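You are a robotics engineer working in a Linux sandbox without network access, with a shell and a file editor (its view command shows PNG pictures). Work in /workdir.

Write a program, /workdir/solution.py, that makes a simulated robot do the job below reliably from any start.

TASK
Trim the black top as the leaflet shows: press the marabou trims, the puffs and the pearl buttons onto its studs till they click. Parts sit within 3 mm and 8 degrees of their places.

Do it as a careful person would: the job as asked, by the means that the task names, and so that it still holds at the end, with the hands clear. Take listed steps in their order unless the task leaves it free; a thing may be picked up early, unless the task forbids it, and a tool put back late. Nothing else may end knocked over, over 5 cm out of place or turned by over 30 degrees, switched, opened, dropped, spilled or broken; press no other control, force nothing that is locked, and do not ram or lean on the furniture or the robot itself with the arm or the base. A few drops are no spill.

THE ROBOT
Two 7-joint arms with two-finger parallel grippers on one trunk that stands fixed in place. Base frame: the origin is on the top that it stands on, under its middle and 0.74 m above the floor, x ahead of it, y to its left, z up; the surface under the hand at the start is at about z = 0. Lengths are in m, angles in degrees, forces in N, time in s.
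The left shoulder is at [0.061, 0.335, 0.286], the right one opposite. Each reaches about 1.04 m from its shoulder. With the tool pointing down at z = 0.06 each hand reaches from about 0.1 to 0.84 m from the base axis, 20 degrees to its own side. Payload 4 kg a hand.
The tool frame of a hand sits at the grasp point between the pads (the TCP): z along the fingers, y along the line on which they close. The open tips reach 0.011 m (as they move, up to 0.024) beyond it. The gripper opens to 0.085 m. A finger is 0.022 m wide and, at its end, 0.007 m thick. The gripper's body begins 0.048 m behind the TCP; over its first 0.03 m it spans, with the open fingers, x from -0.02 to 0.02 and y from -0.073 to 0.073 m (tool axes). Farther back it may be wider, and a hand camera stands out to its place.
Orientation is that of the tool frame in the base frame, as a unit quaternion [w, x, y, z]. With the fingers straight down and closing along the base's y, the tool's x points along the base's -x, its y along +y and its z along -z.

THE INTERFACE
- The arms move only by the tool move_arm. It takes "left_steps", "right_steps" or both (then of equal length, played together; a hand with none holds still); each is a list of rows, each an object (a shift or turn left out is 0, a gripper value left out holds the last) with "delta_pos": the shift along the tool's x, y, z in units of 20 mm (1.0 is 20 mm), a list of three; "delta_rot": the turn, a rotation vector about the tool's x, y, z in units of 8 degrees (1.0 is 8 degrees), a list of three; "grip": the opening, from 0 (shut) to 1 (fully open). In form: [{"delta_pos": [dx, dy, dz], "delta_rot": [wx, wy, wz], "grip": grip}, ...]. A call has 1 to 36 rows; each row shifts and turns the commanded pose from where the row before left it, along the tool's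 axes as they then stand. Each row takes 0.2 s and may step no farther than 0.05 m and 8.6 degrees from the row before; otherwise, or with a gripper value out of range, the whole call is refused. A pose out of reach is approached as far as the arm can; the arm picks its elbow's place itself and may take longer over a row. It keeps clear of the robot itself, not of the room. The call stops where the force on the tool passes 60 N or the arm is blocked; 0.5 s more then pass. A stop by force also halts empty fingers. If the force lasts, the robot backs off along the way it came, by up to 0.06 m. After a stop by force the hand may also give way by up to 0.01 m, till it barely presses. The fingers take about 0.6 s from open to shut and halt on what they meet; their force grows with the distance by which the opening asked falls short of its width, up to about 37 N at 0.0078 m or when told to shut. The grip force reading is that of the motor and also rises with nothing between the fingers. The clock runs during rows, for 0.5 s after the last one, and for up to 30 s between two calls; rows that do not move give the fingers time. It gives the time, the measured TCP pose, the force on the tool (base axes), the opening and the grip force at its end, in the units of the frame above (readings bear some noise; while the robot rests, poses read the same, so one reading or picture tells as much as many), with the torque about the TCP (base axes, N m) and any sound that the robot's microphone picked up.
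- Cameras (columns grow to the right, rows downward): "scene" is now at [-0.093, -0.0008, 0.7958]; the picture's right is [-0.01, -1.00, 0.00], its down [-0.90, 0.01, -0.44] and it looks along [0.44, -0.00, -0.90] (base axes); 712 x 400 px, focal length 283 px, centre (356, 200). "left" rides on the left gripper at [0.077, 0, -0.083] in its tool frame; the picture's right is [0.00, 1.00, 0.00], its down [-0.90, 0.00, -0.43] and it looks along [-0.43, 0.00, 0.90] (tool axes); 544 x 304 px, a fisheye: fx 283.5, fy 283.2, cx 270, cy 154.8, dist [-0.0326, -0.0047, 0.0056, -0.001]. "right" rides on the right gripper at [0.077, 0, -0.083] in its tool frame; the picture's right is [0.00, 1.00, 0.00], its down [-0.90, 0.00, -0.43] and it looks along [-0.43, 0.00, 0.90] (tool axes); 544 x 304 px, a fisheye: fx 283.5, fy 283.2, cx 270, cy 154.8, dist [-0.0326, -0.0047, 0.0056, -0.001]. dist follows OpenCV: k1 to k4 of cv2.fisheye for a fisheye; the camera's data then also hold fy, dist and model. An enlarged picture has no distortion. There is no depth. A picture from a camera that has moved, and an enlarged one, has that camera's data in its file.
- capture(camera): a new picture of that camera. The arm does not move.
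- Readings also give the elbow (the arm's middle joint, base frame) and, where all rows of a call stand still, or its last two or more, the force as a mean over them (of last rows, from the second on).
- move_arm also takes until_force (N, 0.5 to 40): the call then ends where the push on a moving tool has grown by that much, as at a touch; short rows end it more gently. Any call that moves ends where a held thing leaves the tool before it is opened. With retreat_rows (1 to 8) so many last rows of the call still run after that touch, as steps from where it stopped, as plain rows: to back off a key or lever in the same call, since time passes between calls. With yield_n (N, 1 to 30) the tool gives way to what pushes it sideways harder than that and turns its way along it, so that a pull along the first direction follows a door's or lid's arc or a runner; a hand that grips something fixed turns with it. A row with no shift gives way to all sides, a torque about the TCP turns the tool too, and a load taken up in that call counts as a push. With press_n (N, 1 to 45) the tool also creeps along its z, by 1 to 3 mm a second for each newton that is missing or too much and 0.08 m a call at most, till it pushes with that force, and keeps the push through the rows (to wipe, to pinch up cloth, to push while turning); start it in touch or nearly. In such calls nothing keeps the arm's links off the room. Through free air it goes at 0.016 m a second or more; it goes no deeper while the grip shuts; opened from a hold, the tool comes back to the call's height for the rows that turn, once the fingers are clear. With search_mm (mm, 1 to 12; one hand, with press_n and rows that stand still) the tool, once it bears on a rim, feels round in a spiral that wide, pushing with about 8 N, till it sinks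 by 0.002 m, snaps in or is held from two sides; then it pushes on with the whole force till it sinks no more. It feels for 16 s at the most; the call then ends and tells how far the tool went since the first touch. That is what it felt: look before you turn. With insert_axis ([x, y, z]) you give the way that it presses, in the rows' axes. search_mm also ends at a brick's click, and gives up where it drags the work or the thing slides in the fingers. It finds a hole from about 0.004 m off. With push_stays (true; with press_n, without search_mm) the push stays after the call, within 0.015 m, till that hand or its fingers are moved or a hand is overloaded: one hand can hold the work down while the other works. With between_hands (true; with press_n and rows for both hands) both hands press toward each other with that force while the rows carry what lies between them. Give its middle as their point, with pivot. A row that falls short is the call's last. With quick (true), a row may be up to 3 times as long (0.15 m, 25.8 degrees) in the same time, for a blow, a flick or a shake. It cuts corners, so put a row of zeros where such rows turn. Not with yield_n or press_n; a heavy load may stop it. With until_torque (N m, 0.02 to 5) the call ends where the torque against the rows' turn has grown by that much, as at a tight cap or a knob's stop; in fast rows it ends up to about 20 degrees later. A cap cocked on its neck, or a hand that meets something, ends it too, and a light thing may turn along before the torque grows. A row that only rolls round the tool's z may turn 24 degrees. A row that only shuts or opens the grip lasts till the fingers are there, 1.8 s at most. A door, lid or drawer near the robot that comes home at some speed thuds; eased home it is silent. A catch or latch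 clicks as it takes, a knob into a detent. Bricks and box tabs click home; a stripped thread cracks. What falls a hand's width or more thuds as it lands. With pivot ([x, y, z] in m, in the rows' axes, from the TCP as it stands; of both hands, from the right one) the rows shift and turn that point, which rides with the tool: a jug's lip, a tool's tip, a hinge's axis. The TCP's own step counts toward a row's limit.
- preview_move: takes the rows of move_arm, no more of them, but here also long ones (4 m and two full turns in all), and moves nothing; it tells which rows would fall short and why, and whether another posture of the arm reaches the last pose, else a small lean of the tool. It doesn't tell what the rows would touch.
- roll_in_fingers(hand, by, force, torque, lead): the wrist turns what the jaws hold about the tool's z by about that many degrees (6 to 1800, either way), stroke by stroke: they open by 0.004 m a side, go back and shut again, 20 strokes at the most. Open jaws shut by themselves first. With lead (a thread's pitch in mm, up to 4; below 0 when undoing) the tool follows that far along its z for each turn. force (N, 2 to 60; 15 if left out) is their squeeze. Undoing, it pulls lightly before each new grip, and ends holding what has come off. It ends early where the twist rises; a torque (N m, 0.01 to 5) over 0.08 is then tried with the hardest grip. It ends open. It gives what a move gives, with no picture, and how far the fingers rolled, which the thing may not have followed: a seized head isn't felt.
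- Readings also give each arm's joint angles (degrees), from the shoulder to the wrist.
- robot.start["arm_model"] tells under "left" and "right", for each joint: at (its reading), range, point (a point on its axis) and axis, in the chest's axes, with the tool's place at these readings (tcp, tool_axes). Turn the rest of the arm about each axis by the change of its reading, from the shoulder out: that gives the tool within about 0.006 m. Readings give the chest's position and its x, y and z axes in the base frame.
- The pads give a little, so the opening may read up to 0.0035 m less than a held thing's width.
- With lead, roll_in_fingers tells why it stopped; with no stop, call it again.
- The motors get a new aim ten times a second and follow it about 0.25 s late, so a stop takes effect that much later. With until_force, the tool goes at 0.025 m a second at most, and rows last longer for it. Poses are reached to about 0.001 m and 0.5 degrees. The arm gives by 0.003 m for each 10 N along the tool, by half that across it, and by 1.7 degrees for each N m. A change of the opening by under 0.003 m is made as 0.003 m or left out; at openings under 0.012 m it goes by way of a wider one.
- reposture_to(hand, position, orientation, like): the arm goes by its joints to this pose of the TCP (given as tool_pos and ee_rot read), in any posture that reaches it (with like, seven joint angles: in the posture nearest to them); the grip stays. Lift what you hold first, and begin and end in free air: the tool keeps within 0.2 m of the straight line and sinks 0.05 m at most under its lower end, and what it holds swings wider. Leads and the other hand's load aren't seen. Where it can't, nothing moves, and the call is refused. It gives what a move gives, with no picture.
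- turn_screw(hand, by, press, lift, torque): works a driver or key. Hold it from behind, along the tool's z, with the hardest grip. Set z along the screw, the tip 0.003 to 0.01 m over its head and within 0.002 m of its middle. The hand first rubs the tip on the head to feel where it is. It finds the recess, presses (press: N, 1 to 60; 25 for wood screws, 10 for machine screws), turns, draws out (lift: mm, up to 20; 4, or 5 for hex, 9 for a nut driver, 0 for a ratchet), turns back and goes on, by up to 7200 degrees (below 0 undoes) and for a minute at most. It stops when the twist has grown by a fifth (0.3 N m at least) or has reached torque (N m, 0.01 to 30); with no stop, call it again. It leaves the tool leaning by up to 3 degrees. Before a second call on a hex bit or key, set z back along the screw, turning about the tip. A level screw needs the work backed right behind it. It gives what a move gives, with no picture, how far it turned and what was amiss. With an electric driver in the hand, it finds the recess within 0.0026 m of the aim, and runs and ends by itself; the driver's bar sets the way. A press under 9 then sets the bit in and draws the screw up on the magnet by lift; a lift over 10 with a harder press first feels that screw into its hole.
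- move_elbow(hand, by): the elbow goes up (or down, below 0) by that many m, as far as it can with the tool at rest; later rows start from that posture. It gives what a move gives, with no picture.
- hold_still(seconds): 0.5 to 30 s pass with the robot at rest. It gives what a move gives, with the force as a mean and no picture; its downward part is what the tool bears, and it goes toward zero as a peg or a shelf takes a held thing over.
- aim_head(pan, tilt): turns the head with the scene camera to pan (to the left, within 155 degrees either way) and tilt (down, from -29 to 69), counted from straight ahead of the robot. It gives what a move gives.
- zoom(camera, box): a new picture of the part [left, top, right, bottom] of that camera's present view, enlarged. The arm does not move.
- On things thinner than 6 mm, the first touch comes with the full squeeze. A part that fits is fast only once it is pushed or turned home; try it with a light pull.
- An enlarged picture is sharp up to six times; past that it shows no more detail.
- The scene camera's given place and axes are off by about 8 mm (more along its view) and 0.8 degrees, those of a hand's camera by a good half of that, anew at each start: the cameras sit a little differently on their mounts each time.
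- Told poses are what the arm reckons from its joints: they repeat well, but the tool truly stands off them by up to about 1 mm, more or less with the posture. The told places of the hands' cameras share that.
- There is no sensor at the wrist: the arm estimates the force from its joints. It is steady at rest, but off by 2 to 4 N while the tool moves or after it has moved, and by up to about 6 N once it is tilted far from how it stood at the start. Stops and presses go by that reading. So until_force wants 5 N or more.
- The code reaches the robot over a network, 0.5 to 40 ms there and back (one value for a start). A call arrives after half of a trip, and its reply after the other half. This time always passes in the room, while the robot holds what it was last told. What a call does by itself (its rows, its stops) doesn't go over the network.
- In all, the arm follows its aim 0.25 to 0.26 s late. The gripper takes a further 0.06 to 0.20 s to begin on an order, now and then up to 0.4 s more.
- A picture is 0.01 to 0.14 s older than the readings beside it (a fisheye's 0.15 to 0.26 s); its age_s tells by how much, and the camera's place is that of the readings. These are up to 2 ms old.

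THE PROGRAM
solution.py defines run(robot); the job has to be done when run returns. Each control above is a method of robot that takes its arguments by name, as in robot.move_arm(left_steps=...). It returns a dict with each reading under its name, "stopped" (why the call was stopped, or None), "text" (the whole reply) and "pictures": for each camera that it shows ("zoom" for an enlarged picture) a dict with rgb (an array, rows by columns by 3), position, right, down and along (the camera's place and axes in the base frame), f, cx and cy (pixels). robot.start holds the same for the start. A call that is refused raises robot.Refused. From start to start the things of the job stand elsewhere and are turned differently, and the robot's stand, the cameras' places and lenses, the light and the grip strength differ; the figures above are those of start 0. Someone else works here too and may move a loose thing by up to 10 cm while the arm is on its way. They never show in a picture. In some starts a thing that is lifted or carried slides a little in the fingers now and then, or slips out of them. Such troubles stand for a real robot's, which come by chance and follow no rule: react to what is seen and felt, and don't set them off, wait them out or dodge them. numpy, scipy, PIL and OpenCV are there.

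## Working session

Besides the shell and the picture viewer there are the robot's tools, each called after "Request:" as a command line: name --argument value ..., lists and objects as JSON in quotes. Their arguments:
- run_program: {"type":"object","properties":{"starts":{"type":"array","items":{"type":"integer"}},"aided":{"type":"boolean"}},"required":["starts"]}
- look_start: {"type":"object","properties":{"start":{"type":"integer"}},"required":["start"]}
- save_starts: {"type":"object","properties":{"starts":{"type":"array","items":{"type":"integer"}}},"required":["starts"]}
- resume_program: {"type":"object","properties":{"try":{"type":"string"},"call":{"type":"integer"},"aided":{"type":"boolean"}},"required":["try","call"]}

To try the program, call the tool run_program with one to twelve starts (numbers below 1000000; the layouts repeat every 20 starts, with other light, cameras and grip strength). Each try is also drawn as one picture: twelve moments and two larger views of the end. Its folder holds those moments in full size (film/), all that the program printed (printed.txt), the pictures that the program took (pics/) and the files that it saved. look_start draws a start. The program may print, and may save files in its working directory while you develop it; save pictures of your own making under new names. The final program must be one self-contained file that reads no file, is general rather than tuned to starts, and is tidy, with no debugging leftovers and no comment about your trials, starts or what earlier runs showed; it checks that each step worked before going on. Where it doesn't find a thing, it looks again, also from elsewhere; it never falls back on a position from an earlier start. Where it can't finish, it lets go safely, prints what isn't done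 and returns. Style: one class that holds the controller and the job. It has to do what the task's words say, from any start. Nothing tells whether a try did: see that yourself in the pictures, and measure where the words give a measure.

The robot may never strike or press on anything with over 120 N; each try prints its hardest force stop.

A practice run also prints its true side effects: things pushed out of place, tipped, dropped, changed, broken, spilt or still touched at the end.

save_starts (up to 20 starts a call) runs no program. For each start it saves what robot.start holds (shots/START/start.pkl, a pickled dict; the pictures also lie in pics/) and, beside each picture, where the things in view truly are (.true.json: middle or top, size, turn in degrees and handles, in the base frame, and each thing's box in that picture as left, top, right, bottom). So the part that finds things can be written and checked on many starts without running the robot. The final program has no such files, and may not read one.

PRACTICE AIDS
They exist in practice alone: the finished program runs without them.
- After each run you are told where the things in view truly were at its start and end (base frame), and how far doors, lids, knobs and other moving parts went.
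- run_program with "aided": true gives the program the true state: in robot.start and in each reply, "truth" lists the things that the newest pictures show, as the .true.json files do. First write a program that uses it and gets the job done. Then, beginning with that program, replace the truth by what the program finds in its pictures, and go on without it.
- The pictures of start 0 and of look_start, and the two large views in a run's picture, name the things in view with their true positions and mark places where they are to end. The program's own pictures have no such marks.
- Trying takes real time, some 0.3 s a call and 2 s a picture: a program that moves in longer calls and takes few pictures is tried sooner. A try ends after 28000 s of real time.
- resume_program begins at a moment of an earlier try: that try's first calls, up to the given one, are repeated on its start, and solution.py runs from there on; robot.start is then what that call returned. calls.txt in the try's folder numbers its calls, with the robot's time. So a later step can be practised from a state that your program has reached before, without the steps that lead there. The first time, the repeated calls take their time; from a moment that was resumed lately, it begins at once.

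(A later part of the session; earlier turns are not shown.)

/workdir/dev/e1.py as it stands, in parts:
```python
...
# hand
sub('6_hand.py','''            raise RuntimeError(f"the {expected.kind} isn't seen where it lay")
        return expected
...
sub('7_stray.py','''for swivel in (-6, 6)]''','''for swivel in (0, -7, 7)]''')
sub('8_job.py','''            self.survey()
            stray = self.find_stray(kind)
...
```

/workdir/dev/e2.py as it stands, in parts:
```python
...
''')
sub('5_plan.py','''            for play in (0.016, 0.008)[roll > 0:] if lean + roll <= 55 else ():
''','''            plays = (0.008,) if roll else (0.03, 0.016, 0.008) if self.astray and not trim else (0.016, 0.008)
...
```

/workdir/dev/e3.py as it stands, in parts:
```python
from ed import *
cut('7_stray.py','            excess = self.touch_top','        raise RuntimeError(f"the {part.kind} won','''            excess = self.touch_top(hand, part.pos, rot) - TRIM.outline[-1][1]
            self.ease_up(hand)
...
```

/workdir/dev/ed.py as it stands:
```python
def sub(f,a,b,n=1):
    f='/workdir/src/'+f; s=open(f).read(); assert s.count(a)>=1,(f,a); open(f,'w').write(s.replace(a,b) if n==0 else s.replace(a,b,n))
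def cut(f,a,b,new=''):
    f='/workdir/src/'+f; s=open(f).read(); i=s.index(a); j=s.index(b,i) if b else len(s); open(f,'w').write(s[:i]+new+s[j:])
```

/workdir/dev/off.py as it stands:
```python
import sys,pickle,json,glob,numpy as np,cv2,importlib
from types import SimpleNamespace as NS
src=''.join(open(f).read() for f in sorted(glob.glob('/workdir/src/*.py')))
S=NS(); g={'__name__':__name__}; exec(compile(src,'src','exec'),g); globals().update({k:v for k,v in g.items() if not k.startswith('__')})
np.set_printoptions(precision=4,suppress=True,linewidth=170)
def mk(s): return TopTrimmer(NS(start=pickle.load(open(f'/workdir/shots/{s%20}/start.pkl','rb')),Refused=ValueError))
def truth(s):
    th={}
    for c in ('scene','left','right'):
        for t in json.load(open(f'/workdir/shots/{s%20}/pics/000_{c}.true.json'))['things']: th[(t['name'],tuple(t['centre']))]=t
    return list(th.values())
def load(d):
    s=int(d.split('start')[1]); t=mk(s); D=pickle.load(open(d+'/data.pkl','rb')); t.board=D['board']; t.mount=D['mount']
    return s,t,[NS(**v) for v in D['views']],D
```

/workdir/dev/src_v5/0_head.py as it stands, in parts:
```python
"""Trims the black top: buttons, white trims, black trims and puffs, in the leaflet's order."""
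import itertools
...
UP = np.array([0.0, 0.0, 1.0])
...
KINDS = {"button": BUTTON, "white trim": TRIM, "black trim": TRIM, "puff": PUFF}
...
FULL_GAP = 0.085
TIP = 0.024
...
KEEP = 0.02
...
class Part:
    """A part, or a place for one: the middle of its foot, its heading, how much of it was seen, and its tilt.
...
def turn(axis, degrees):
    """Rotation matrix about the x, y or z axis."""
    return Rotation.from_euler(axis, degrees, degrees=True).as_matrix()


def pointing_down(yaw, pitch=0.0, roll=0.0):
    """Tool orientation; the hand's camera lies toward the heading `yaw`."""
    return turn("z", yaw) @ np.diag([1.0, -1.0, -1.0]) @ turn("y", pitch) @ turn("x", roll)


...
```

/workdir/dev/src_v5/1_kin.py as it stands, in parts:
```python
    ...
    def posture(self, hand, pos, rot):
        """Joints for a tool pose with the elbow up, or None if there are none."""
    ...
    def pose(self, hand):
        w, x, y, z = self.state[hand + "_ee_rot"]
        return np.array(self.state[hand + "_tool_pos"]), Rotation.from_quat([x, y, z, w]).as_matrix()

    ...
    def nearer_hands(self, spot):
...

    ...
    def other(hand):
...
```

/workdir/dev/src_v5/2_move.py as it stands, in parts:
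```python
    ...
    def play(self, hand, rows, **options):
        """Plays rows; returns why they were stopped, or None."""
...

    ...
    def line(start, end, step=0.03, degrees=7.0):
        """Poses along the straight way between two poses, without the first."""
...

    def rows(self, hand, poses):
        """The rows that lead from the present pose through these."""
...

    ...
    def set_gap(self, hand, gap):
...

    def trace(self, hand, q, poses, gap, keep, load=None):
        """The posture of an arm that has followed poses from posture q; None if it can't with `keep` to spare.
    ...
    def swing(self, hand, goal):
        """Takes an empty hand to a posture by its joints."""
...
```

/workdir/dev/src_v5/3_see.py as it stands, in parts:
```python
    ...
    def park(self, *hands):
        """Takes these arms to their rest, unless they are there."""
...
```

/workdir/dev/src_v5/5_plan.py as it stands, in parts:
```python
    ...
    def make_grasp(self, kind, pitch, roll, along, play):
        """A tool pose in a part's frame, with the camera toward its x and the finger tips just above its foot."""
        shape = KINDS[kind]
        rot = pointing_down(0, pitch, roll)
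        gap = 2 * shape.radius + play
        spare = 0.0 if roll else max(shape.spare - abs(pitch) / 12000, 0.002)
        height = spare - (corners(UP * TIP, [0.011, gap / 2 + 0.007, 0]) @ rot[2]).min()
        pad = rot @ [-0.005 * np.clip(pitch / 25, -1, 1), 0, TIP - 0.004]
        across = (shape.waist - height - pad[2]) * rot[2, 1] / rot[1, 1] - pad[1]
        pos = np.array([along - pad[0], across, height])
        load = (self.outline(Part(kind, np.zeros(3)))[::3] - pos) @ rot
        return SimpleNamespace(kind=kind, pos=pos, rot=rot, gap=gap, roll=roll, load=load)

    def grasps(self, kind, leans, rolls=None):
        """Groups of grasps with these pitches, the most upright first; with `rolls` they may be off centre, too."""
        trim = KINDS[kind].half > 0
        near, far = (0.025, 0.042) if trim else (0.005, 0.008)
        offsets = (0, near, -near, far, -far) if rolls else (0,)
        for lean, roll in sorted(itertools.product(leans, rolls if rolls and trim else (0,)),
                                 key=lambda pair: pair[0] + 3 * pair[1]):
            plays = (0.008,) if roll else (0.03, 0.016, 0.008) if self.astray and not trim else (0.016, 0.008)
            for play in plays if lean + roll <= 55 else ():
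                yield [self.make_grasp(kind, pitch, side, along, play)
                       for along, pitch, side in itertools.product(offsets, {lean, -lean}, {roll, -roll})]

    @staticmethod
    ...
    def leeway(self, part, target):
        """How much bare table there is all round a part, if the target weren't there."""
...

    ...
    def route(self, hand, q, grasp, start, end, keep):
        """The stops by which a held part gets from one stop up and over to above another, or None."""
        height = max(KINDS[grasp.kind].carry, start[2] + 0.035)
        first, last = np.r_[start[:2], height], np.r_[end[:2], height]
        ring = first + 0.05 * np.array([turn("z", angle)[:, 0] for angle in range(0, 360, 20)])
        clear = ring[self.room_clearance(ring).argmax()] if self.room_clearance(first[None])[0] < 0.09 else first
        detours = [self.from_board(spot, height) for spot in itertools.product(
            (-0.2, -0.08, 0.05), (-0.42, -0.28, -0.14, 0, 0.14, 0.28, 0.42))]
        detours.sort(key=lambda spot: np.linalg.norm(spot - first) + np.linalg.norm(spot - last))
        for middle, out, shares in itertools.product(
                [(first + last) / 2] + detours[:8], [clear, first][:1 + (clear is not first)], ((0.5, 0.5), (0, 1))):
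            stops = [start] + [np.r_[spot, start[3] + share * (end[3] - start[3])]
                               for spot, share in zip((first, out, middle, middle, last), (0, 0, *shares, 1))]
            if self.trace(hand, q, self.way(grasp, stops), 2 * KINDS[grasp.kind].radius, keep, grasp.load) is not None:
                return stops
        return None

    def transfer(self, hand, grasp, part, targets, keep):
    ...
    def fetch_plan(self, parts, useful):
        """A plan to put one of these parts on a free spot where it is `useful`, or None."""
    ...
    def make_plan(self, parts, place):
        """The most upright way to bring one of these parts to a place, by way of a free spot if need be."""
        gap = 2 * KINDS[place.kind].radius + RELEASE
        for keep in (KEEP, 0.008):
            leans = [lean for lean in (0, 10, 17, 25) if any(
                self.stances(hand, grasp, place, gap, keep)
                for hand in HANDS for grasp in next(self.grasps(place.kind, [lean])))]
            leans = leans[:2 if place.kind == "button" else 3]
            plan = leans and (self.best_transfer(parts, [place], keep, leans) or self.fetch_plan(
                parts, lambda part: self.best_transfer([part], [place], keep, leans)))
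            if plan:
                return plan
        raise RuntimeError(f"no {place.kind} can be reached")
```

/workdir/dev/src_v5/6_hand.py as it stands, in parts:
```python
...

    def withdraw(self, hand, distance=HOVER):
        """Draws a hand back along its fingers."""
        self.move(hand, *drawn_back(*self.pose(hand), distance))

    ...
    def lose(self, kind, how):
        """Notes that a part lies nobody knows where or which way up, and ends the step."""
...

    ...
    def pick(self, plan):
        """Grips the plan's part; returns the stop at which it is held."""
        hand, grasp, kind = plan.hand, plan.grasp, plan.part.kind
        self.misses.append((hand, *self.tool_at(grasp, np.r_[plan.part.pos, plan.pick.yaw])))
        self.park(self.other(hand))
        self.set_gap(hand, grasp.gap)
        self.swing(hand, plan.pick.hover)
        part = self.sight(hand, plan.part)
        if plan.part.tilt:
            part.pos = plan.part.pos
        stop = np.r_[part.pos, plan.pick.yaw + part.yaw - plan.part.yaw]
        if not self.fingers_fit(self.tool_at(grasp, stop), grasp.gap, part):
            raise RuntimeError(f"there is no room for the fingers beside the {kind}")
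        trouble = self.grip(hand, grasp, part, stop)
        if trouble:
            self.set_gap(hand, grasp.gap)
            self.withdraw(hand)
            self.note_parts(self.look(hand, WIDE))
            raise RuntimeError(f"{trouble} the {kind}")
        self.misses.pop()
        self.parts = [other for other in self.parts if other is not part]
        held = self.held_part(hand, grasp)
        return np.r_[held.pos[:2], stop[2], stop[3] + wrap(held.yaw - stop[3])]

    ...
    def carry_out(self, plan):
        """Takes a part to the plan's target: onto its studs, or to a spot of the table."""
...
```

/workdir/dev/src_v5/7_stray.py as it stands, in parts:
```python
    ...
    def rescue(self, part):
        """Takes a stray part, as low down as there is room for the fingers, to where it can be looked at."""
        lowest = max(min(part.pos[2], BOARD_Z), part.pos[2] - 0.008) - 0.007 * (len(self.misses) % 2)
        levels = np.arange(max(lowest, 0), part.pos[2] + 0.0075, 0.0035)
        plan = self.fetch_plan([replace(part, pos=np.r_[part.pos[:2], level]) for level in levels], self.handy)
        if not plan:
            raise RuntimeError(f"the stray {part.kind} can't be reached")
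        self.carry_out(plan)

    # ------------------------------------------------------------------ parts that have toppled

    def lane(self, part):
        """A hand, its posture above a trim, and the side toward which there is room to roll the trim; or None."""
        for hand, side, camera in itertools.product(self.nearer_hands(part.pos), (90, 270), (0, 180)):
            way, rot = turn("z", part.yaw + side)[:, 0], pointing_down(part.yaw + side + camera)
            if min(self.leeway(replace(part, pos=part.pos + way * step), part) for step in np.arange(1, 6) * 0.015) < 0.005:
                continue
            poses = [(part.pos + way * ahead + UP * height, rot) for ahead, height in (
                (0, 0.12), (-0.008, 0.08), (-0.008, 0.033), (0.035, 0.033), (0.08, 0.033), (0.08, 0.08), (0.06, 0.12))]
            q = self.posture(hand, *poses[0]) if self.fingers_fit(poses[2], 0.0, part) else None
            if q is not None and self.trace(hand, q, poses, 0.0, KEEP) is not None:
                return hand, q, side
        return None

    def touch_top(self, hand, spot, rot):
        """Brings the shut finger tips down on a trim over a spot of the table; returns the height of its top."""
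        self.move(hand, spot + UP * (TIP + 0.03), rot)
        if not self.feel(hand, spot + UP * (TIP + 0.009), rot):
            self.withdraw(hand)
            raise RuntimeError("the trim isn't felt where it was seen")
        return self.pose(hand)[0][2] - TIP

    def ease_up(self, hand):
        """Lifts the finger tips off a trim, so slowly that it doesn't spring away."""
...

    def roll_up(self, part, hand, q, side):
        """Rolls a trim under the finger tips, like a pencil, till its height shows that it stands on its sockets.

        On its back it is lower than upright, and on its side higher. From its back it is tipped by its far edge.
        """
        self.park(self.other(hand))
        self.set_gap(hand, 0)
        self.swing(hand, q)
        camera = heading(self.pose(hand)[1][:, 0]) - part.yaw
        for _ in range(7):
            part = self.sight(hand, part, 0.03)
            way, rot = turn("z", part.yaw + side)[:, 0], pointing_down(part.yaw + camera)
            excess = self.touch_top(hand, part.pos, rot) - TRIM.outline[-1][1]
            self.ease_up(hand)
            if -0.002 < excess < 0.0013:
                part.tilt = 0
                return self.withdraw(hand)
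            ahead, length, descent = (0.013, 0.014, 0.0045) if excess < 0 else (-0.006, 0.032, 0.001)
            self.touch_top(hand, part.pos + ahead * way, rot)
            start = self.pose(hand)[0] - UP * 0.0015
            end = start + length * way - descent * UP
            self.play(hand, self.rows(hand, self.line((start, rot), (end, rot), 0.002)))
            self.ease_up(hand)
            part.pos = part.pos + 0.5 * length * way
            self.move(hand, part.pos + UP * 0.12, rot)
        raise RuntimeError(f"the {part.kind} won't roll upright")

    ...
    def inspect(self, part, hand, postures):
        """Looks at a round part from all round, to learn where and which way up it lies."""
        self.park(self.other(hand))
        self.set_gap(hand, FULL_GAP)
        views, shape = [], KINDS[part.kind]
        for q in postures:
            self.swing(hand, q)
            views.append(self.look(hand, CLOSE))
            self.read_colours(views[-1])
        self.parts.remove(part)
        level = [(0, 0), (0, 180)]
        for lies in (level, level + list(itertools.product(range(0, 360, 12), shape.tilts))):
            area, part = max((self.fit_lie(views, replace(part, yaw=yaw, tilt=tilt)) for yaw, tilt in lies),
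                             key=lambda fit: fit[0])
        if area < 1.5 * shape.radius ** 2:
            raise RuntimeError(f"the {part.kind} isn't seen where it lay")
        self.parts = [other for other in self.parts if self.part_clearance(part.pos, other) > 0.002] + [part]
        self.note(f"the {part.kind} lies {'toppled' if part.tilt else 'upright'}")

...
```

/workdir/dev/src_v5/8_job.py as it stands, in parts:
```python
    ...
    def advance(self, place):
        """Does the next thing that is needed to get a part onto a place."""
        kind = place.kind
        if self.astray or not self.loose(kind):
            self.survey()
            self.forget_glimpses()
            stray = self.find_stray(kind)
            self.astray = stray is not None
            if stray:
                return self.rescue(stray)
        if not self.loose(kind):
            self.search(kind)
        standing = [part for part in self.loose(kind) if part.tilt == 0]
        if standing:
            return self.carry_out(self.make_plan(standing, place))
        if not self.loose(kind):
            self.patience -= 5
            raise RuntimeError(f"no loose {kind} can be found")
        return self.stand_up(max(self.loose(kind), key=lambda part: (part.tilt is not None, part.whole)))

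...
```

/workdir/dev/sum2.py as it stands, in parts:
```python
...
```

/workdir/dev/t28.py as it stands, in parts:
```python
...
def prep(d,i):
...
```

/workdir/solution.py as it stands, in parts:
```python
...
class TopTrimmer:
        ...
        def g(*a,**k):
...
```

```bash
cd /workdir; python3 dev/sum2.py 035 54 | grep -v PLACE | cut -c1-200 | tail -75
```

```text
[154] stray #32 button score 0.94 [0.281, -0.164,] yaw=0
[154] #32 button [0.281 -0.164 0.003] yaw 0 tilt None -> [0.358 -0.350] spot right [25. 0.] along 0.004
[175] grip the fingers didn't get gap 0.0 force 25.9
[178] the fingers didn't get the button
[190] stray #40 button score 0.04 None
[190] #40 button [0.155 -0.296] yaw 0 tilt 0.0 -> [0.358 -0.350] spot left [-17. 0.] along 0.003
[270] TAMP
[315] the button lies toppled
[315] turn: #52 button [0.265 -0.209] yaw 0 tilt 180 swing 80 left [-20. 0.]
[374] the button lies upright
[396] DROP button at [0.258 -0.148 0.071] 3/15 gap 0.0
 LIES [([0.289, -0.197, 0.007], 71.0, 180)] 
[406] stray #66 button score 0.07 None
[425] the button lies toppled
[425] turn: #69 button [0.29 -0.198] yaw 0 tilt 180 swing 80 right [40. 0.]
[473] the button lies toppled
[473] turn: #73 button [0.286 -0.199] yaw 108 tilt 90 swing 80.0 right [40. 0.]
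[520] the button lies upright
 ! move_arm 538.7 ['stopped in row 16 (right hand): the held thing left the tool; the commanded pose is now the measured one']
[549] stray #86 button score 1.00 [0.263, -0.023, 0.021] yaw=0
[549] #86 button [0.263 -0.023 0.021] yaw 0 tilt None -> [0.358 -0.350] spot right
[597] the button lies upright
[666] DROP white t at [0.383 0.046 0.073] 25/33 gap 0.0
 LIES [([0.39, 0.108, 0.034], -62.0, 54)] 
[674] stray #107 white t score 0.96 [0.388, 0.111, 0.023] yaw=118
[674] #107 white t [0.388 0.111 0.021] yaw 119 tilt None -> [0.435 0.370] spot left
[808] DROP white t at [0.399 0.147 0.074] 12/19 gap 0.0
 LIES [([0.406, 0.2, 0.031], -76.0, 0)] 
[815] stray #127 white t score 0.98 [0.406, 0.200, 0.021] yaw=105
[815] #127 white t [0.406 0.200 0.021] yaw 105 tilt None -> [0.435 0.330] spot left
[905] #137 white t [0.233 0.467] yaw 119 tilt None -> [0.274 0.529] spot left [-10. 0.] along 0.044
[922] DROP white t at [0.227 0.512 0.076] 2/33 gap 0.0
 LIES [([0.237, 0.47, 0.01], 114.0, 0)] 
[929] stray #145 white t score 0.03 None
[929] #145 white t [0.240 0.470] yaw 108 tilt None -> [0.274 0.529] spot left [10. 0.] along -0.002
[949] the white t can't be carried in this grip
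[957] #149 white t [0.240 0.470] yaw 108 tilt None -> [0.274 0.529] spot left [-10. 0.] along 0.002
[971] the white t can't be carried in this grip
[975] #153 white t [0.240 0.470] yaw 108 tilt None -> [0.274 0.529] spot left [-10. 0.] along 0.027
[1090] DROP black t at [0.205 0.164 0.078] 26/27 gap 0.0
 LIES [([0.165, 0.163, 0.01], 90.0, 135)] 
[1100] stray #173 black t score 0.83 [0.168, 0.157,] yaw=96
[1100] the stray black t can't be reached
[1116] stray #179 black t score 0.83 [0.168, 0.157,] yaw=96
[1116] the stray black t can't be reached
[1131] stray #185 black t score 0.83 [0.168, 0.157,] yaw=96
[1131] the stray black t can't be reached
[1147] stray #191 black t score 0.83 [0.168, 0.157,] yaw=96
[1147] the stray black t can't be reached
[1161] stray #197 black t score 0.83 [0.168, 0.157,] yaw=96
[1161] the stray black t can't be reached
[1176] stray #203 black t score 0.83 [0.168, 0.157,] yaw=96
[1176] the stray black t can't be reached
[1191] stray #209 black t score 0.83 [0.168, 0.157,] yaw=96
[1191] the stray black t can't be reached
[1206] stray #215 black t score 0.83 [0.168, 0.157,] yaw=96
[1206] the stray black t can't be reached
[1222] stray #221 black t score 0.83 [0.168, 0.157,] yaw=96
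[1222] the stray black t can't be reached
[1238] stray #227 black t score 0.83 [0.172, 0.162,] yaw=90
[1238] the stray black t can't be reached
[1253] stray #233 black t score 0.83 [0.168, 0.157,] yaw=96
[1253] the stray black t can't be reached
[1272] stray #242 black t score 0.12 None
[1415] DROP puff at [0.419 0.046 0.085] 25/32 gap 0.0
 LIES [([0.456, 0.087, 0.033], 64.0, 180)] 
[1424] stray #268 puff score 0.82 [0.449, 0.085, 0.021] yaw=0
[1424] #268 puff [0.449 0.085 0.021] yaw 0 tilt None -> [0.435 0.330] spot left
[1451] #269 puff [0.172 0.337] yaw 0 tilt 0.0 -> [0.355 0.329] spot right [-10. 0.] along 0.007
[1573] the puff lies toppled
[1573] turn: #281 puff [0.439 0.329] yaw 0 tilt 180 swing 90 left [45. 0.]
[1631] the puff lies toppled
[1631] turn: #285 puff [0.435 0.329] yaw 240 tilt 90 swing 90.0 left [45. 0.]
[1690] the puff lies upright
Not done: black t.
```

```bash
cd /workdir/dev; cat t28.py | head -40; cat ed.py; cat vw.py
```

```text
from vw import *
def prep(d,i):
    t,V=ld(d)
    for v in V[1:7]: t.read_colours(v)
    t.parts=[Part(**p) for p in V[i].parts]; t.placed=[Part(**p) for p in V[i].placed]; t.places=list(t.placed)
    for h in HANDS: t.resting[h]=t.robot_balls(h,t.rest_posture(h))
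    t.scene_view=[v for v in V[:i] if v.camera=='scene'][-1]
    return t,V
if __name__=='__main__':
  for d,i,c in (('030s23',65,(.349,-.224)),('030s52',43,(.499,-.217)),('030s25',65,(.328,-.321)),('030s49',50,(.375,-.215))):
    t,V=prep(d,i); W=V[i:i+3]
    for v in W: t.read_colours(v)
    part=Part('button',np.r_[c,0]); shape=BUTTON; level=[(0,0),(0,180)]
    for lies in (level, level + list(itertools.product(range(0, 360, 12), shape.tilts))):
        area,part=max([t.fit_lie(W, replace(part, yaw=yaw, tilt=tilt)) for yaw, tilt in lies],key=lambda f:f[0])
    print(d,round(area/1e-4,2),part,[(x['centre'],x['tilt']) for x in W[0].truth if 'button' in x['name'] and x['centre'][2]<.02])
  for d,i,kind in (('030s23',65,'button'),('030s52',43,'button'),('030s23',299,'puff'),('030s49',233,'puff'),('030s54',154,'white trim'),('030s40',135,'white trim')):
    t,V=prep(d,i); t.dropped={kind}; t.astray=True
    sc=[j for j in range(i) if V[j].camera=='scene']
    t.overview=[V[j] for j in sc[-3:]]
    first=[j for j in sc if len(V[j].placed)==len(V[i].placed)][:3]; t.before=[V[j] for j in first]
    for v in t.overview: t.note_parts(v)
    t.forget_glimpses(); ms=t.match_shape
    def m2(k,g,l):
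        r=ms(k,g,l); print('   score',round(r[0],2)); return r
    t.match_shape=m2
    p=t.find_stray(kind); t.match_shape=ms
    print(d,p,[(x['centre'],x['yaw'],x['tilt']) for x in V[i-1].truth if kind.split()[-1] in x['name'][-6:] and p and np.linalg.norm(x['centre'][:2]-p.pos[:2])<.03])
    t.carry_out=lambda P: print('   plan',P.hand,P.part.pos,Rotation.from_matrix(pointing_down(0).T@P.grasp.rot).as_euler('YXZ',degrees=True).round()[:2],P.grasp.pos,P.pick.yaw,P.target.pos,P.keep)
    try: t.rescue(p)
    except Exception as e: print('   ',e)
def sub(f,a,b,n=1):
    f='/workdir/src/'+f; s=open(f).read(); assert s.count(a)>=1,(f,a); open(f,'w').write(s.replace(a,b) if n==0 else s.replace(a,b,n))
def cut(f,a,b,new=''):
    f='/workdir/src/'+f; s=open(f).read(); i=s.index(a); j=s.index(b,i) if b else len(s); open(f,'w').write(s[:i]+new+s[j:])
# vw.py cols size run:index ... : contact sheet of logged views with masks
from off import *
def ld(d):
    d=glob.glob('/workdir/runs/'+d.replace('s','_start'))[0]; s,t,V,D=load(d); t.room=NS(**D['room']); t.guess=None
    return t,V
if __name__=='__main__':
    cols,size=int(sys.argv[1]),int(sys.argv[2]); ims=[]; C={}
    for a in sys.argv[3:]:
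        d,idx=a.split(':')
        if d not in C:
            C[d]=ld(d)
        t,V=C[d]
        for i in idx.split(','):
            m=i.endswith('m'); v=V[int(i.rstrip('m'))]; im=v.rgb[...,::-1].copy()
            if m:
                for u in V[1:7]: t.read_colours(u)
                t.read_colours(v); h=v.hidden; im[h]=im[h]*0.6+[60,0,0]
                for k,c in zip(v.masks,[(0,255,255),(255,255,0),(0,0,255),(255,0,255)]): im[v.masks[k]&~v.foreign]=im[v.masks[k]&~v.foreign]*.5+np.array(c)*.5
                print(d,i,[(p.kind,p.pos[:2].round(4).tolist(),round(p.yaw),round(p.whole,2)) for p in t.find_parts(v)])
            k=size/max(im.shape[:2]); im=cv2.resize(im,None,fx=k,fy=k,interpolation=cv2.INTER_AREA); o=np.zeros((size,size,3),'u1'); o[:im.shape[0],:im.shape[1]]=im[:size,:size]
            cv2.putText(o,f'{d}:{i}',(3,12),0,.4,(0,0,255)); ims.append(o)
    ims+=[ims[0]*0]*(-len(ims)%cols)
    cv2.imwrite('/workdir/v/a.png',np.vstack([np.hstack(ims[i:i+cols]) for i in range(0,len(ims),cols)]))
```

```bash
cd /workdir/dev; cat > t30.py <<'E'
from t28 import *
t,V=prep('035s54',173)
for pos,yaw in (((.168,.157),96),((.165,.163),90),((.165,.05),90),((.165,-.06),90),((.165,.22),90),((.3,.272),0),((.3,-.172),0)):
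    part=Part('black trim',np.r_[pos,0],yaw,tilt=None)
    out=[]
    for hand, side, camera in itertools.product(t.nearer_hands(part.pos), (90, 270), (0, 180)):
        way, rot = turn("z", part.yaw + side)[:, 0], pointing_down(part.yaw + side + camera)
        lw=min(t.leeway(replace(part, pos=part.pos + way * step), part) for step in np.arange(1, 6) * 0.015)
        if lw<.005: continue
        for far in (.08,.05,.035):
            poses = [(part.pos + way * ahead + UP * height, rot) for ahead, height in ((0, 0.12), (-0.008, 0.08), (-0.008, 0.033), (0.035, 0.033), (far, 0.033), (far, 0.08), (far-.02, 0.12))]
            q=t.posture(hand,*poses[0])
            out.append((hand[0],side,camera,far,round(lw,3),q is not None and [t.trace(hand,q,poses,0.,k) is not None for k in (KEEP,.008)]))
    print(pos,[o for o in out if o[-1] and any(o[-1])] or out)
E
python3 t30.py; python3 vw.py 2 700 035s54:172,171
```

```text
(0.168, 0.157) [('r', 90, 0, 0.08, np.float64(0.008), [True, True]), ('r', 90, 0, 0.05, np.float64(0.008), [True, True]), ('r', 90, 0, 0.035, np.float64(0.008), [True, True]), ('r', 90, 180, 0.08, np.float64(0.008), [True, True]), ('r', 90, 180, 0.05, np.float64(0.008), [True, True]), ('r', 90, 180, 0.035, np.float64(0.008), [True, True])]
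(0.165, 0.163) [('r', 90, 0, 0.08, np.float64(0.016), [True, True]), ('r', 90, 0, 0.05, np.float64(0.016), [True, True]), ('r', 90, 0, 0.035, np.float64(0.016), [True, True]), ('r', 90, 180, 0.08, np.float64(0.016), [True, True]), ('r', 90, 180, 0.05, np.float64(0.016), [True, True]), ('r', 90, 180, 0.035, np.float64(0.016), [True, True])]
(0.165, 0.05) [('l', 90, 180, 0.05, np.float64(0.016), [False, True]), ('l', 90, 180, 0.035, np.float64(0.016), [True, True]), ('r', 90, 180, 0.05, np.float64(0.016), [False, True]), ('r', 90, 180, 0.035, np.float64(0.016), [True, True])]
(0.165, -0.06) [('r', 90, 0, 0.035, np.float64(0.017), [False, True]), ('r', 90, 180, 0.05, np.float64(0.017), [False, True]), ('r', 90, 180, 0.035, np.float64(0.017), [True, True]), ('l', 90, 0, 0.035, np.float64(0.017), [False, True]), ('l', 90, 180, 0.05, np.float64(0.017), [False, True]), ('l', 90, 180, 0.035, np.float64(0.017), [True, True])]
(0.165, 0.22) [('l', 90, 0, 0.08, np.float64(0.01), False), ('l', 90, 0, 0.05, np.float64(0.01), False), ('l', 90, 0, 0.035, np.float64(0.01), False), ('l', 90, 180, 0.08, np.float64(0.01), False), ('l', 90, 180, 0.05, np.float64(0.01), False), ('l', 90, 180, 0.035, np.float64(0.01), False), ('r', 90, 0, 0.08, np.float64(0.01), [False, False]), ('r', 90, 0, 0.05, np.float64(0.01), [False, False]), ('r', 90, 0, 0.035, np.float64(0.01), [False, False]), ('r', 90, 180, 0.08, np.float64(0.01), [False, False]), ('r', 90, 180, 0.05, np.float64(0.01), [False, False]), ('r', 90, 180, 0.035, np.float64(0.01), [False, False])]
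(0.3, 0.272) []
(0.3, -0.172) []
```

View /workdir/v/a.png

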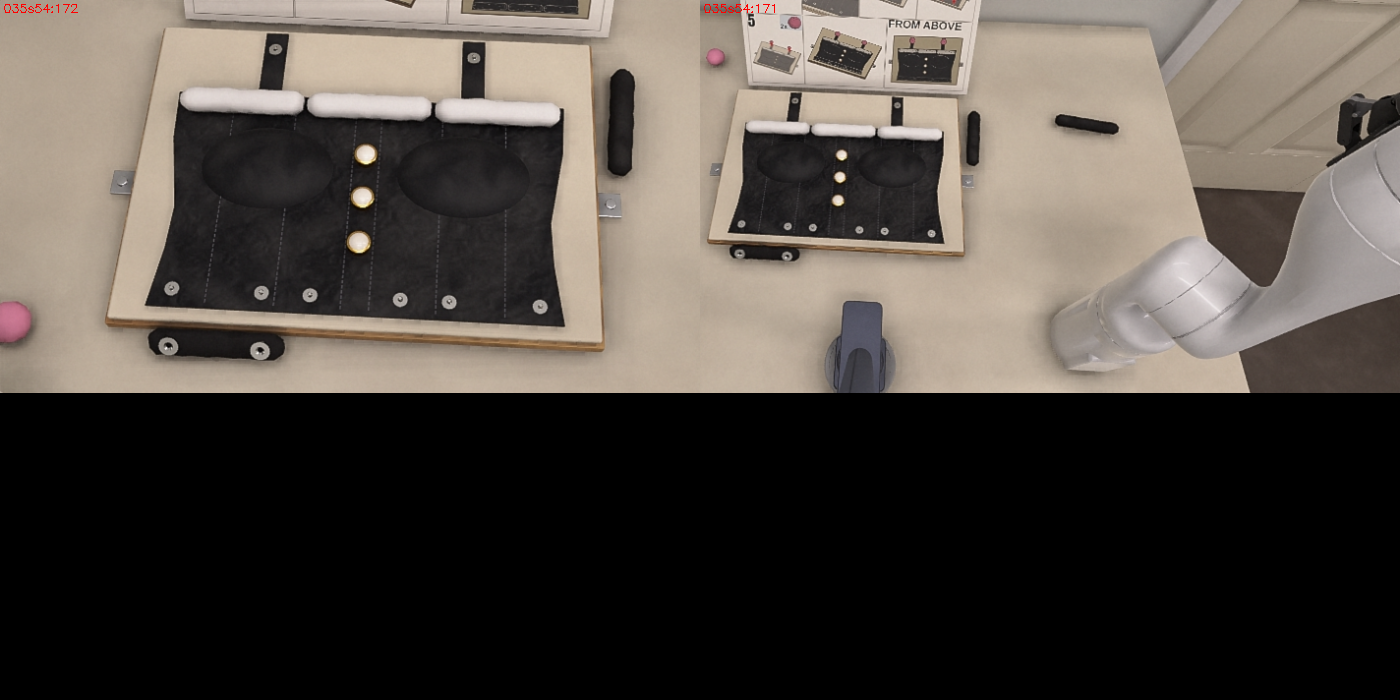

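```bash
cd /workdir/dev; cat > e40.py <<'E'
from ed import *
sub('5_plan.py','''        return SimpleNamespace(kind=kind, pos=pos, rot=rot, gap=gap, roll=roll, load=load)
''','''        middle = (UP * shape.waist - pos) @ rot
        firm = shape.half > 0 or (abs(middle[0]) < 0.009 and middle[2] < TIP + 0.0012)
        return SimpleNamespace(kind=kind, pos=pos, rot=rot, gap=gap, roll=roll, load=load, firm=firm)
''')
sub('5_plan.py','''                yield [self.make_grasp(kind, pitch, side, along, play)
                       for along, pitch, side in itertools.product(offsets, {lean, -lean}, {roll, -roll})]
''','''                group = [self.make_grasp(kind, pitch, side, along, play)
                         for along, pitch, side in itertools.product(offsets, {lean, -lean}, {roll, -roll})]
                yield [grasp for grasp in group if grasp.firm]
''')
sub('5_plan.py','''        """The most upright way to bring one of these parts to a place, by way of a free spot if need be."""''','''        """The most upright way to bring one of these parts to a place, by way of a free spot if need be; or None."""''')
sub('5_plan.py','''        raise RuntimeError(f"no {place.kind} can be reached")
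''','''        return None
''')
sub('7_stray.py','''        if not plan:
            raise RuntimeError(f"the stray {part.kind} can't be reached")
        self.carry_out(plan)
''','''        return self.carry_out(plan) if plan else self.shove(part)
''')
cut('7_stray.py','    def lane(self','    def touch_top','''    def lane(self, part, length=0.08):
        """A hand, its posture above a trim, and the side toward which there is room to roll the trim; or None."""
        for hand, side, camera in itertools.product(self.nearer_hands(part.pos), (90, 270), (0, 180)):
            way, rot = turn("z", part.yaw + side)[:, 0], pointing_down(part.yaw + side + camera)
            stages = [replace(part, pos=part.pos + way * ahead) for ahead in np.linspace(0.015, length - 0.005, 5)]
            if min(self.leeway(stage, part) for stage in stages) < 0.005:
                continue
            poses = [(part.pos + way * ahead + UP * height, rot) for ahead, height in (
                (0, 0.12), (-0.008, 0.08), (-0.008, 0.033), (length / 2, 0.033), (length, 0.033), (length, 0.08),
                (length - 0.02, 0.12))]
            q = self.posture(hand, *poses[0])
            if q is not None and self.trace(hand, q, poses, 0.0, KEEP) is not None:
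                return hand, q, side
        return None

''')
sub('7_stray.py','''    def roll_up(self''','''    def stroke(self, hand, spot, rot, travel):
        """Bears on a trim over a spot of the table, and draws the finger tips across it."""
        self.touch_top(hand, spot, rot)
        start = self.pose(hand)[0] - UP * 0.0015
        self.play(hand, self.rows(hand, self.line((start, rot), (start + travel, rot), 0.002)))
        self.ease_up(hand)

    def shove(self, part):
        """Rolls or drags a trim away from what it lies against, as the fingers can't get round it."""
        lane = KINDS[part.kind].half and part.pos[2] < 0.005 and self.lane(part, 0.035)
        if not lane:
            raise RuntimeError(f"the {part.kind} can't be reached")
        hand, q, side = lane
        way = turn("z", part.yaw + side)[:, 0]
        self.ready(hand, 0, q)
        self.parts = [other for other in self.parts if other is not part]
        self.stroke(hand, part.pos * [1, 1, 0] + 0.002 * way, self.pose(hand)[1], 0.03 * way - 0.001 * UP)
        self.withdraw(hand)
        self.lose(part.kind, "was pushed out of a tight spot")

    def roll_up(self''')
sub('7_stray.py','''            self.touch_top(hand, part.pos + ahead * way, rot)
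            start = self.pose(hand)[0] - UP * 0.0015
            end = start + length * way - descent * UP
            self.play(hand, self.rows(hand, self.line((start, rot), (end, rot), 0.002)))
            self.ease_up(hand)
''','''            self.stroke(hand, part.pos + ahead * way, rot, length * way - descent * UP)
''')
sub('7_stray.py','''        self.park(self.other(hand))
        self.set_gap(hand, 0)
        self.swing(hand, q)
        camera''','''        self.ready(hand, 0, q)
        camera''')
sub('7_stray.py','''        self.park(self.other(hand))
        self.set_gap(hand, FULL_GAP)
        views, shape = [], KINDS[part.kind]
        for q in postures:
            self.swing(hand, q)
''','''        views, shape = [], KINDS[part.kind]
        for q in postures:
            self.ready(hand, FULL_GAP, q)
''')
sub('6_hand.py','''        self.park(self.other(hand))
        self.set_gap(hand, grasp.gap)
        self.swing(hand, plan.pick.hover)
''','''        self.ready(hand, grasp.gap, plan.pick.hover)
''')
sub('6_hand.py','''    def withdraw(self''','''    def ready(self, hand, gap, q):
        """Takes an empty hand to a posture with its fingers at a gap, and the other arm out of the way."""
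        self.park(self.other(hand))
        self.set_gap(hand, gap)
        self.swing(hand, q)

    def withdraw(self''')
sub('7_stray.py','''        if not plan:
            raise RuntimeError(f"there is no room to stand the {part.kind} up")
        return self.carry_out(plan)
''','''        return self.carry_out(plan) if plan else self.shove(part)
''')
sub('8_job.py','''            return self.carry_out(self.make_plan(standing, place))
''','''            plan = self.make_plan(standing, place)
            return self.carry_out(plan) if plan else self.shove(standing[self.patience % len(standing)])
''')
E
python3 e40.py; cat > t31.py <<'E'
from t28 import *
t,V=prep('035s40',42)
for kind in ('button','puff'):
  for gs in t.grasps(kind,(0,10,17,25,35,45),(0,)):
    if gs[0].gap>2*KINDS[kind].radius+.01: print(kind,[(int(round(Rotation.from_matrix(pointing_down(0).T@g.rot).as_euler('YXZ',degrees=True)[0])),round(float(((UP*KINDS[kind].waist-g.pos)@g.rot)[0]*1000),1)) for g in gs])
t.out_of_sight=lambda p:np.zeros(len(p))
p=[p for p in t.parts if p.kind=='button' and p.pos[0]>.6][0]; print(p)
P=t.fetch_plan([p],t.handy); print(P.hand,Rotation.from_matrix(pointing_down(0).T@P.grasp.rot).as_euler('YXZ',degrees=True).round()[:2],P.grasp.pos,P.pick.yaw,P.keep)
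E
python3 t31.py; python3 t6.py | grep -c FAIL; python3 t6.py 2 | grep FAIL
```

```text
button [(0, 0.0), (0, -5.0), (0, 5.0), (0, -8.0), (0, 8.0)]
button [(10, -2.4), (-10, 2.4), (10, -7.4), (-10, -2.5), (10, 2.5), (-10, 7.4), (-10, -5.4), (10, 5.4)]
button [(17, -4.3), (-17, 4.3), (-17, -0.5), (17, 0.5)]
button [(25, -6.3), (-25, 6.3), (-25, 1.8), (25, -1.8)]
button [(35, -7.1), (-35, 7.1)]
button [(-45, 7.9), (45, -7.9)]
puff [(0, 0.0), (0, -5.0), (0, 5.0), (0, -8.0), (0, 8.0)]
puff [(10, -1.6), (-10, 1.6), (10, -6.5), (-10, -3.3), (10, 3.3), (-10, 6.5), (-10, -6.3), (10, 6.3)]
puff [(17, -2.7), (-17, 2.7), (17, -7.5), (-17, -2.1), (17, 2.1), (-17, 7.5), (-17, -4.9), (17, 4.9)]
puff [(25, -3.8), (-25, 3.8), (25, -8.3), (-25, -0.8), (25, 0.8), (-25, 8.3), (-25, -3.5), (25, 3.5)]
puff [(35, -3.2), (-35, 3.2), (35, -7.3), (-35, -0.9), (35, 0.9), (-35, 7.3), (-35, -3.4), (35, 3.4)]
puff [(-45, 2.9), (45, -2.9), (-45, -0.6), (45, -6.5), (-45, 6.5), (45, 0.6), (-45, -2.7), (45, -8.6), (-45, 8.6), (45, 2.7)]
Part(kind='button', pos=array([ 0.639, -0.377,  0.   ]), yaw=0.0, whole=np.float64(1.0), tilt=None)
right [35.  0.] [-0.0074  0.      0.028 ] 44.999999999999986 0.02
0
```

```bash
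cd /workdir/dev; python3 -c "
from ed import *
sub('5_plan.py','middle[2] < TIP + 0.0012','middle[2] < TIP + 0.0002')"; python3 t31.py | head -6; cd ..; python3 dev/sum2.py 035 25 23 49 52 27 21 | grep -v -E "PLACE|LIES|stray #|spot (left|right)|lies upright|^TOP" | cut -c1-150
```

```text
button [(0, 0.0), (0, -5.0), (0, 5.0), (0, -8.0), (0, 8.0)]
button [(10, -2.4), (-10, 2.4), (10, -7.4), (-10, -2.5), (10, 2.5), (-10, 7.4), (-10, -5.4), (10, 5.4)]
button [(17, -4.3), (-17, 4.3)]
button [(25, -6.3), (-25, 6.3)]
button [(35, -7.1), (-35, 7.1)]
button [(-45, 7.9), (45, -7.9)]
## 25
[98] DROP button at [0.344 -0.155 0.071] 23/28 gap 0.0
[193] the button lies toppled
[217] DROP button at [0.436 -0.499 0.072 ] 10/11 gap 0.0
[243] the button lies toppled
[293] the button lies toppled
[293] turn: #51 button [0.434 -0.494] yaw 60 tilt 90 swing 80.0 right [40. 0.]
[432] DROP button at [0.344 -0.327 0.070] 12/27 gap 0.0
[534] DROP white t at [0.413 0.121 0.074] 8/27 gap 0.0
[594] the white t isn't seen where it lay
[640] the white t isn't seen where it lay
[895] DROP white t at [0.378 0.086 0.075] 15/21 gap 0.0
[1019] DROP black t at [0.253 -0.064 0.074] 30/37 gap 0.0
[1161] DROP black t at [0.221 -0.112 0.075] 25/28 gap 0.0
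[1190] grip the fingers met something on their way round gap 0.038 force 0.1
[1193] the fingers met something on their way round the black t
[1253] TOP 21.9    x2
[1278] TOP 14.4 [1289] TOP 14.6 [1303] TOP 21.5 [1311] TOP 21.6 [1327] TOP 22.7    x2
[1402] search #205 black t
[1442] TOP 21.5    x2
[1468] TOP 14.5    x2
[1633] DROP black t at [0.232 -0.264 0.077] 10/15 gap 0.0
[1656] grip the fingers didn't get gap 0.0 force 25.1
[1659] the fingers didn't get the black t
 ! move_arm 1683.0 ['stopped in row 3 (right hand): the held thing left the tool; the commanded pose is now the measured one']
 ! move_arm 1708.5 ['stopped in row 3 (right hand): the held thing left the tool; the commanded pose is now the measured one']
[1880] DROP puff at [0.397 0.049 0.086] 19/34 gap 0.0
All parts have clicked onto their studs.
## 23
[97] DROP button at [0.298 -0.017 0.071] 20/23 gap 0.0
[308] DROP button at [0.350 -0.207 0.070] 8/23 gap 0.0
[340] the button lies toppled
[396] the button lies toppled
[396] turn: #62 button [0.426 -0.320] yaw 108 tilt 90 swing 80.0 right [40. 0.]
[518] DROP white t at [0.338 -0.116 0.074] 25/27 gap 0.0
 ! move_arm 580.8 ['stopped in row 12 (left hand): the held thing left the tool; the commanded pose is now the measured one']
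[672] DROP white t at [0.332 0.258 0.075] 4/19 gap 0.0
[774] DROP white t at [0.41 -0.325 0.075] 5/31 gap 0.0
[993] DROP black t at [0.310 -0.298 0.076] 8/13 gap 0.0
All parts have clicked onto their studs.
## 49
 ! move_arm 129.9 ['stopped in row 12 (right hand): the held thing left the tool; the commanded pose is now the measured one']
[154] DROP button at [0.397 -0.207 0.071] 14/27 gap 0.0
[185] there is no room for the fingers beside the button
[274] the button lies toppled
[274] turn: #60 button [0.444 -0.229] yaw 0 tilt 180 swing 80 right [40. 0.]
[321] the button lies toppled
[321] turn: #64 button [0.445 -0.231] yaw 84 tilt 90 swing 80.0 right [40. 0.]
[537] grip the fingers aren't round gap 0.03 force 0.0
[540] the fingers aren't round the white t
 ! move_arm 566.0 ['stopped in row 11 (left hand): the held thing left the tool; the commanded pose is now the measured one']
[735] DROP black t at [0.327 -0.115 0.076 ] 24/33 gap 0.0
[924] DROP black t at [0.406 -0.317 0.075] 2/33 gap 0.0
[1013] DROP puff at [0.458 0.253 0.085 ] 11/31 gap 0.0
[1095] DROP puff at [0.496 0.128 0.086] 11/15 gap 0.0
[1148] the puff lies toppled
[1148] turn: #198 puff [0.448 0.280] yaw 24 tilt 45 swing 45.0 left [22. 0.]
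All parts have clicked onto their studs.
## 52
[96] DROP button at [0.400 -0.111 0.072] 19/27 gap 0.0
[184] DROP button at [0.459 -0.177 0.071] 14/27 gap 0.0
[285] the button lies toppled
[285] turn: #56 button [0.479 -0.232] yaw 0 tilt 180 swing 80 right [40. 0.]
[338] the button lies toppled
[394] the button lies toppled
[394] turn: #64 button [0.487 -0.318] yaw 96 tilt 90 swing 80.0 right [40. 0.]
[462] DROP button at [0.368 -0.112 0.071] 14/23 gap 0.0
[672] DROP white t at [0.201 0.210 0.076] 3/19 gap 0.0
[798] DROP black t at [0.489 -0.273 0.075] 12/37 gap 0.0
[929] DROP black t at [0.271 -0.125 0.075] 18/21 gap 0.0
[1050] DROP puff at [0.464 0.056 0.086 ] 13/23 gap 0.0
[1201] the puff lies toppled
[1201] turn: #194 puff [0.448 0.282] yaw 228 tilt 135 swing 90 left [-35. 0.]
[1261] the puff lies toppled
[1261] turn: #198 puff [0.447 0.284] yaw 228 tilt 45 swing 45.0 left [22. 0.]
[1330] DROP puff at [0.505 0.095 0.086] 11/13 gap 0.0
All parts have clicked onto their studs.
## 27
[136] DROP button at [0.264 -0.05 0.071] 16/21 gap 0.0
[261] DROP button at [0.214 -0.015 0.069] 20/23 gap 0.0
[424] DROP white t at [0.319 0.224 0.075] 14/28 gap 0.0
[611] DROP white t at [0.389 0.201 0.074] 8/15 gap 0.0
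[728] DROP black t at [0.199 -0.165 0.076] 12/29 gap 0.0
[857] DROP black t at [0.335 -0.285 0.075] 12/32 gap 0.0
[940] the black t isn't seen where it lay
[967] the black t isn't seen where it lay
[996] there is no room for the fingers beside the black t
[1031] DROP black t at [0.282 -0.26 0.076] 5/11 gap 0.0
[1070] TOP 14.7 [1080] TOP 14.8    x3
[1122] TOP 21.8    x2
[1249] DROP puff at [0.405 -0.094 0.085] 26/27 gap 0.0
All parts have clicked onto their studs.
## 21
[281] search #46 white t
[324] DROP white t at [0.356 0.301 0.075] 14/23 gap 0.0
[431] search #69 white t
[503] DROP white t at [0.614 0.524 0.077] 8/22 gap 0.0
[561] TOP 21.9    x2
[678] DROP black t at [0.506 -0.084 0.075] 7/33 gap 0.0
All parts have clicked onto their studs.
```

```bash
cd /workdir; python3 dev/sum2.py 035 25 | sed -n '/^\[534/,/^\[800/p' | head -14 | cut -c1-170;  python3 dev/sum2.py 035 25 | sed -n '/^\[1161/,/^\[1880/p' | cut -c1-170; python3 dev/sum2.py 035 27 | sed -n '/^\[857/,/^\[1249/p' | cut -c1-170
```

```text
[534] DROP white t at [0.413 0.121 0.074] 8/27 gap 0.0
 LIES [([0.425, 0.164, 0.022], 179.0, 16), ([0.359, 0.151, 0.01], -167.0, 0)] 
[541] stray #97 white t score 0.02 None
[541] #97 white t [0.405 0.330] yaw 178 tilt 0.0 PLACE left
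[586] #104 white t [0.359 0.152] yaw 12 tilt 0.0 PLACE left
[594] the white t isn't seen where it lay
[598] #108 white t [0.359 0.152] yaw 12 tilt None -> [0.355 0.260] spot left
[626] #109 white t [0.433 0.168] yaw 171 tilt None -> [0.435 0.220] spot left
[640] the white t isn't seen where it lay
[660] TOP 14.4 [670] TOP 14.6 [684] TOP 21.7 [693] TOP 21.5 [708] TOP 22.6 [716] TOP 22.7 [733] TOP 18.5 [738] #117 white t [0.414 0.197] yaw 140 tilt 0 PLACE left
[796] TOP 14.6 [806] TOP 14.7 [820] TOP 21.5 [829] TOP 21.8 [844] TOP 22.7 [853] TOP 22.6 [869] TOP 18.6 [874] #129 white t [0.339 0.325] yaw 13 tilt 0 PLACE left
[895] DROP white t at [0.378 0.086 0.075] 15/21 gap 0.0
 LIES [([0.373, 0.127, 0.021], 126.0, 15)] 
[901] stray #139 white t score 0.99 [0.373, 0.124, 0.013] yaw=125
[1161] DROP black t at [0.221 -0.112 0.075] 25/28 gap 0.0
 LIES [([0.22, -0.141, 0.032], 96.0, 135)] 
[1172] stray #180 black t score 0.98 [0.196, -0.137, 0.021] yaw=96
[1172] #180 black t [0.196 -0.137 0.021] yaw 96 tilt None -> [0.356 -0.419] spot right along 0.025
[1190] grip the fingers met something on their way round gap 0.038 force 0.1
[1193] the fingers met something on their way round the black t
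[1201] stray #188 black t score 0.98 [0.222, -0.133, 0.021] yaw=93
[1201] #188 black t [0.222 -0.133 0.018 ] yaw 93 tilt None -> [0.316 -0.419] spot right
[1253] TOP 21.9    x2
[1278] TOP 14.4 [1289] TOP 14.6 [1303] TOP 21.5 [1311] TOP 21.6 [1327] TOP 22.7    x2
[1352] TOP 18.6 [1357] #194 black t [0.346 0.259] yaw 144 tilt 0 PLACE left
[1402] stray #205 black t score 0.11 None
[1402] search #205 black t
[1442] TOP 21.5    x2
[1468] TOP 14.5    x2
[1493] TOP 14.4 [1503] TOP 14.6 [1517] TOP 21.6 [1526] TOP 21.7 [1541] TOP 22.8 [1550] TOP 22.6 [1566] TOP 18.8 [1571] #213 black t [0.355 -0.436] yaw 48 tilt 0 -> [0.316
[1611] #215 black t [0.316 -0.419] yaw 138 tilt 0.0 PLACE left [17. 0.] along -0.003
[1633] DROP black t at [0.232 -0.264 0.077] 10/15 gap 0.0
 LIES [([0.26, -0.322, 0.021], 120.0, 16)] 
[1640] stray #225 black t score 0.92 [0.260, -0.313, 0.016] yaw=120
[1640] #225 black t [0.260 -0.313 0.016] yaw 121 tilt None -> [0.316 -0.419] spot right [-10. 0.] along 0.044
[1656] grip the fingers didn't get gap 0.0 force 25.1
[1659] the fingers didn't get the black t
[1665] stray #233 black t score 0.92 [0.261, -0.309, 0.017] yaw=123
[1665] #233 black t [0.261 -0.309 0.010] yaw 124 tilt None -> [0.316 -0.419] spot right [-10. 0.] along 0.044
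 ! move_arm 1683.0 ['stopped in row 3 (right hand): the held thing left the tool; the commanded pose is now the measured one']
[1690] stray #240 black t score 0.94 [0.261, -0.309, 0.017] yaw=123
[1690] #240 black t [0.261 -0.309 0.010] yaw 124 tilt None -> [0.316 -0.419] spot right [-10. 0.] along 0.044
 ! move_arm 1708.5 ['stopped in row 3 (right hand): the held thing left the tool; the commanded pose is now the measured one']
[1715] stray #247 black t score 0.97 [0.263, -0.311, 0.017] yaw=118
[1715] #247 black t [0.263 -0.311 0.010] yaw 119 tilt None -> [0.396 -0.419] spot right [10. 0.] along -0.044
[1772] TOP 18.6 [1778] #249 black t [0.396 -0.418] yaw 119 tilt 0 -> [0.356 -0.419] spot right
[1815] #251 black t [0.356 -0.419] yaw 119 tilt 0.0 PLACE left [17. 0.] along -0.003
[1861] #259 puff [0.575 0.228] yaw 0 tilt 0.0 PLACE left
[1880] DROP puff at [0.397 0.049 0.086] 19/34 gap 0.0
[857] DROP black t at [0.335 -0.285 0.075] 12/32 gap 0.0
 LIES [([0.392, -0.3, 0.01], 95.0, 0)] 
[864] stray #144 black t score 0.07 None
[877] TOP 19.2 [882] #145 black t [0.393 -0.300] yaw 96 tilt 0 PLACE right keep 0.008
[924] #153 black t [0.215 -0.243] yaw 4 tilt None -> [0.346 -0.279] spot left
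[940] the black t isn't seen where it lay
[952] #157 black t [0.215 -0.243] yaw 4 tilt None -> [0.346 -0.279] spot left along -0.025
[967] the black t isn't seen where it lay
[979] #161 black t [0.215 -0.243] yaw 4 tilt None -> [0.346 -0.279] spot left [10. 0.] along -0.002
[996] there is no room for the fingers beside the black t
[1009] #165 black t [0.215 -0.243] yaw 4 tilt None -> [0.346 -0.279] spot left [-10. 0.] along 0.002
[1031] DROP black t at [0.282 -0.26 0.076] 5/11 gap 0.0
 LIES [([0.242, -0.242, 0.011], -176.0, 146)] 
[1046] stray #173 black t score 0.07 None
[1070] TOP 14.7 [1080] TOP 14.8    x3
[1122] TOP 21.8    x2
[1151] TOP 23.0 [1161] TOP 22.9 [1180] TOP 18.9 [1185] #178 black t [0.243 -0.293] yaw 3 tilt 0 PLACE left
[1227] #186 puff [0.349 0.347] yaw 0 tilt 0.0 PLACE left
[1249] DROP puff at [0.405 -0.094 0.085] 26/27 gap 0.0
```

```bash
cd /workdir/dev; python3 vw.py 4 400 035s25:104,104m,109,109m,204,179 035s27:153,153m,152,152m,161m,157m; grep -n "#109 truth\|#104 truth" ../runs/035_start25/printed.txt | head
```

```text
035s25 104m []
035s25 109m [('white trim', [0.4385, 0.2252], 139, np.float64(0.81))]
035s27 153m []
035s27 152m [('black trim', [0.2159, -0.2436], 4, np.float64(0.81)), ('puff', [0.3313, 0.2729], 0, np.float64(1.0))]
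035s27 161m []
035s27 157m []
```

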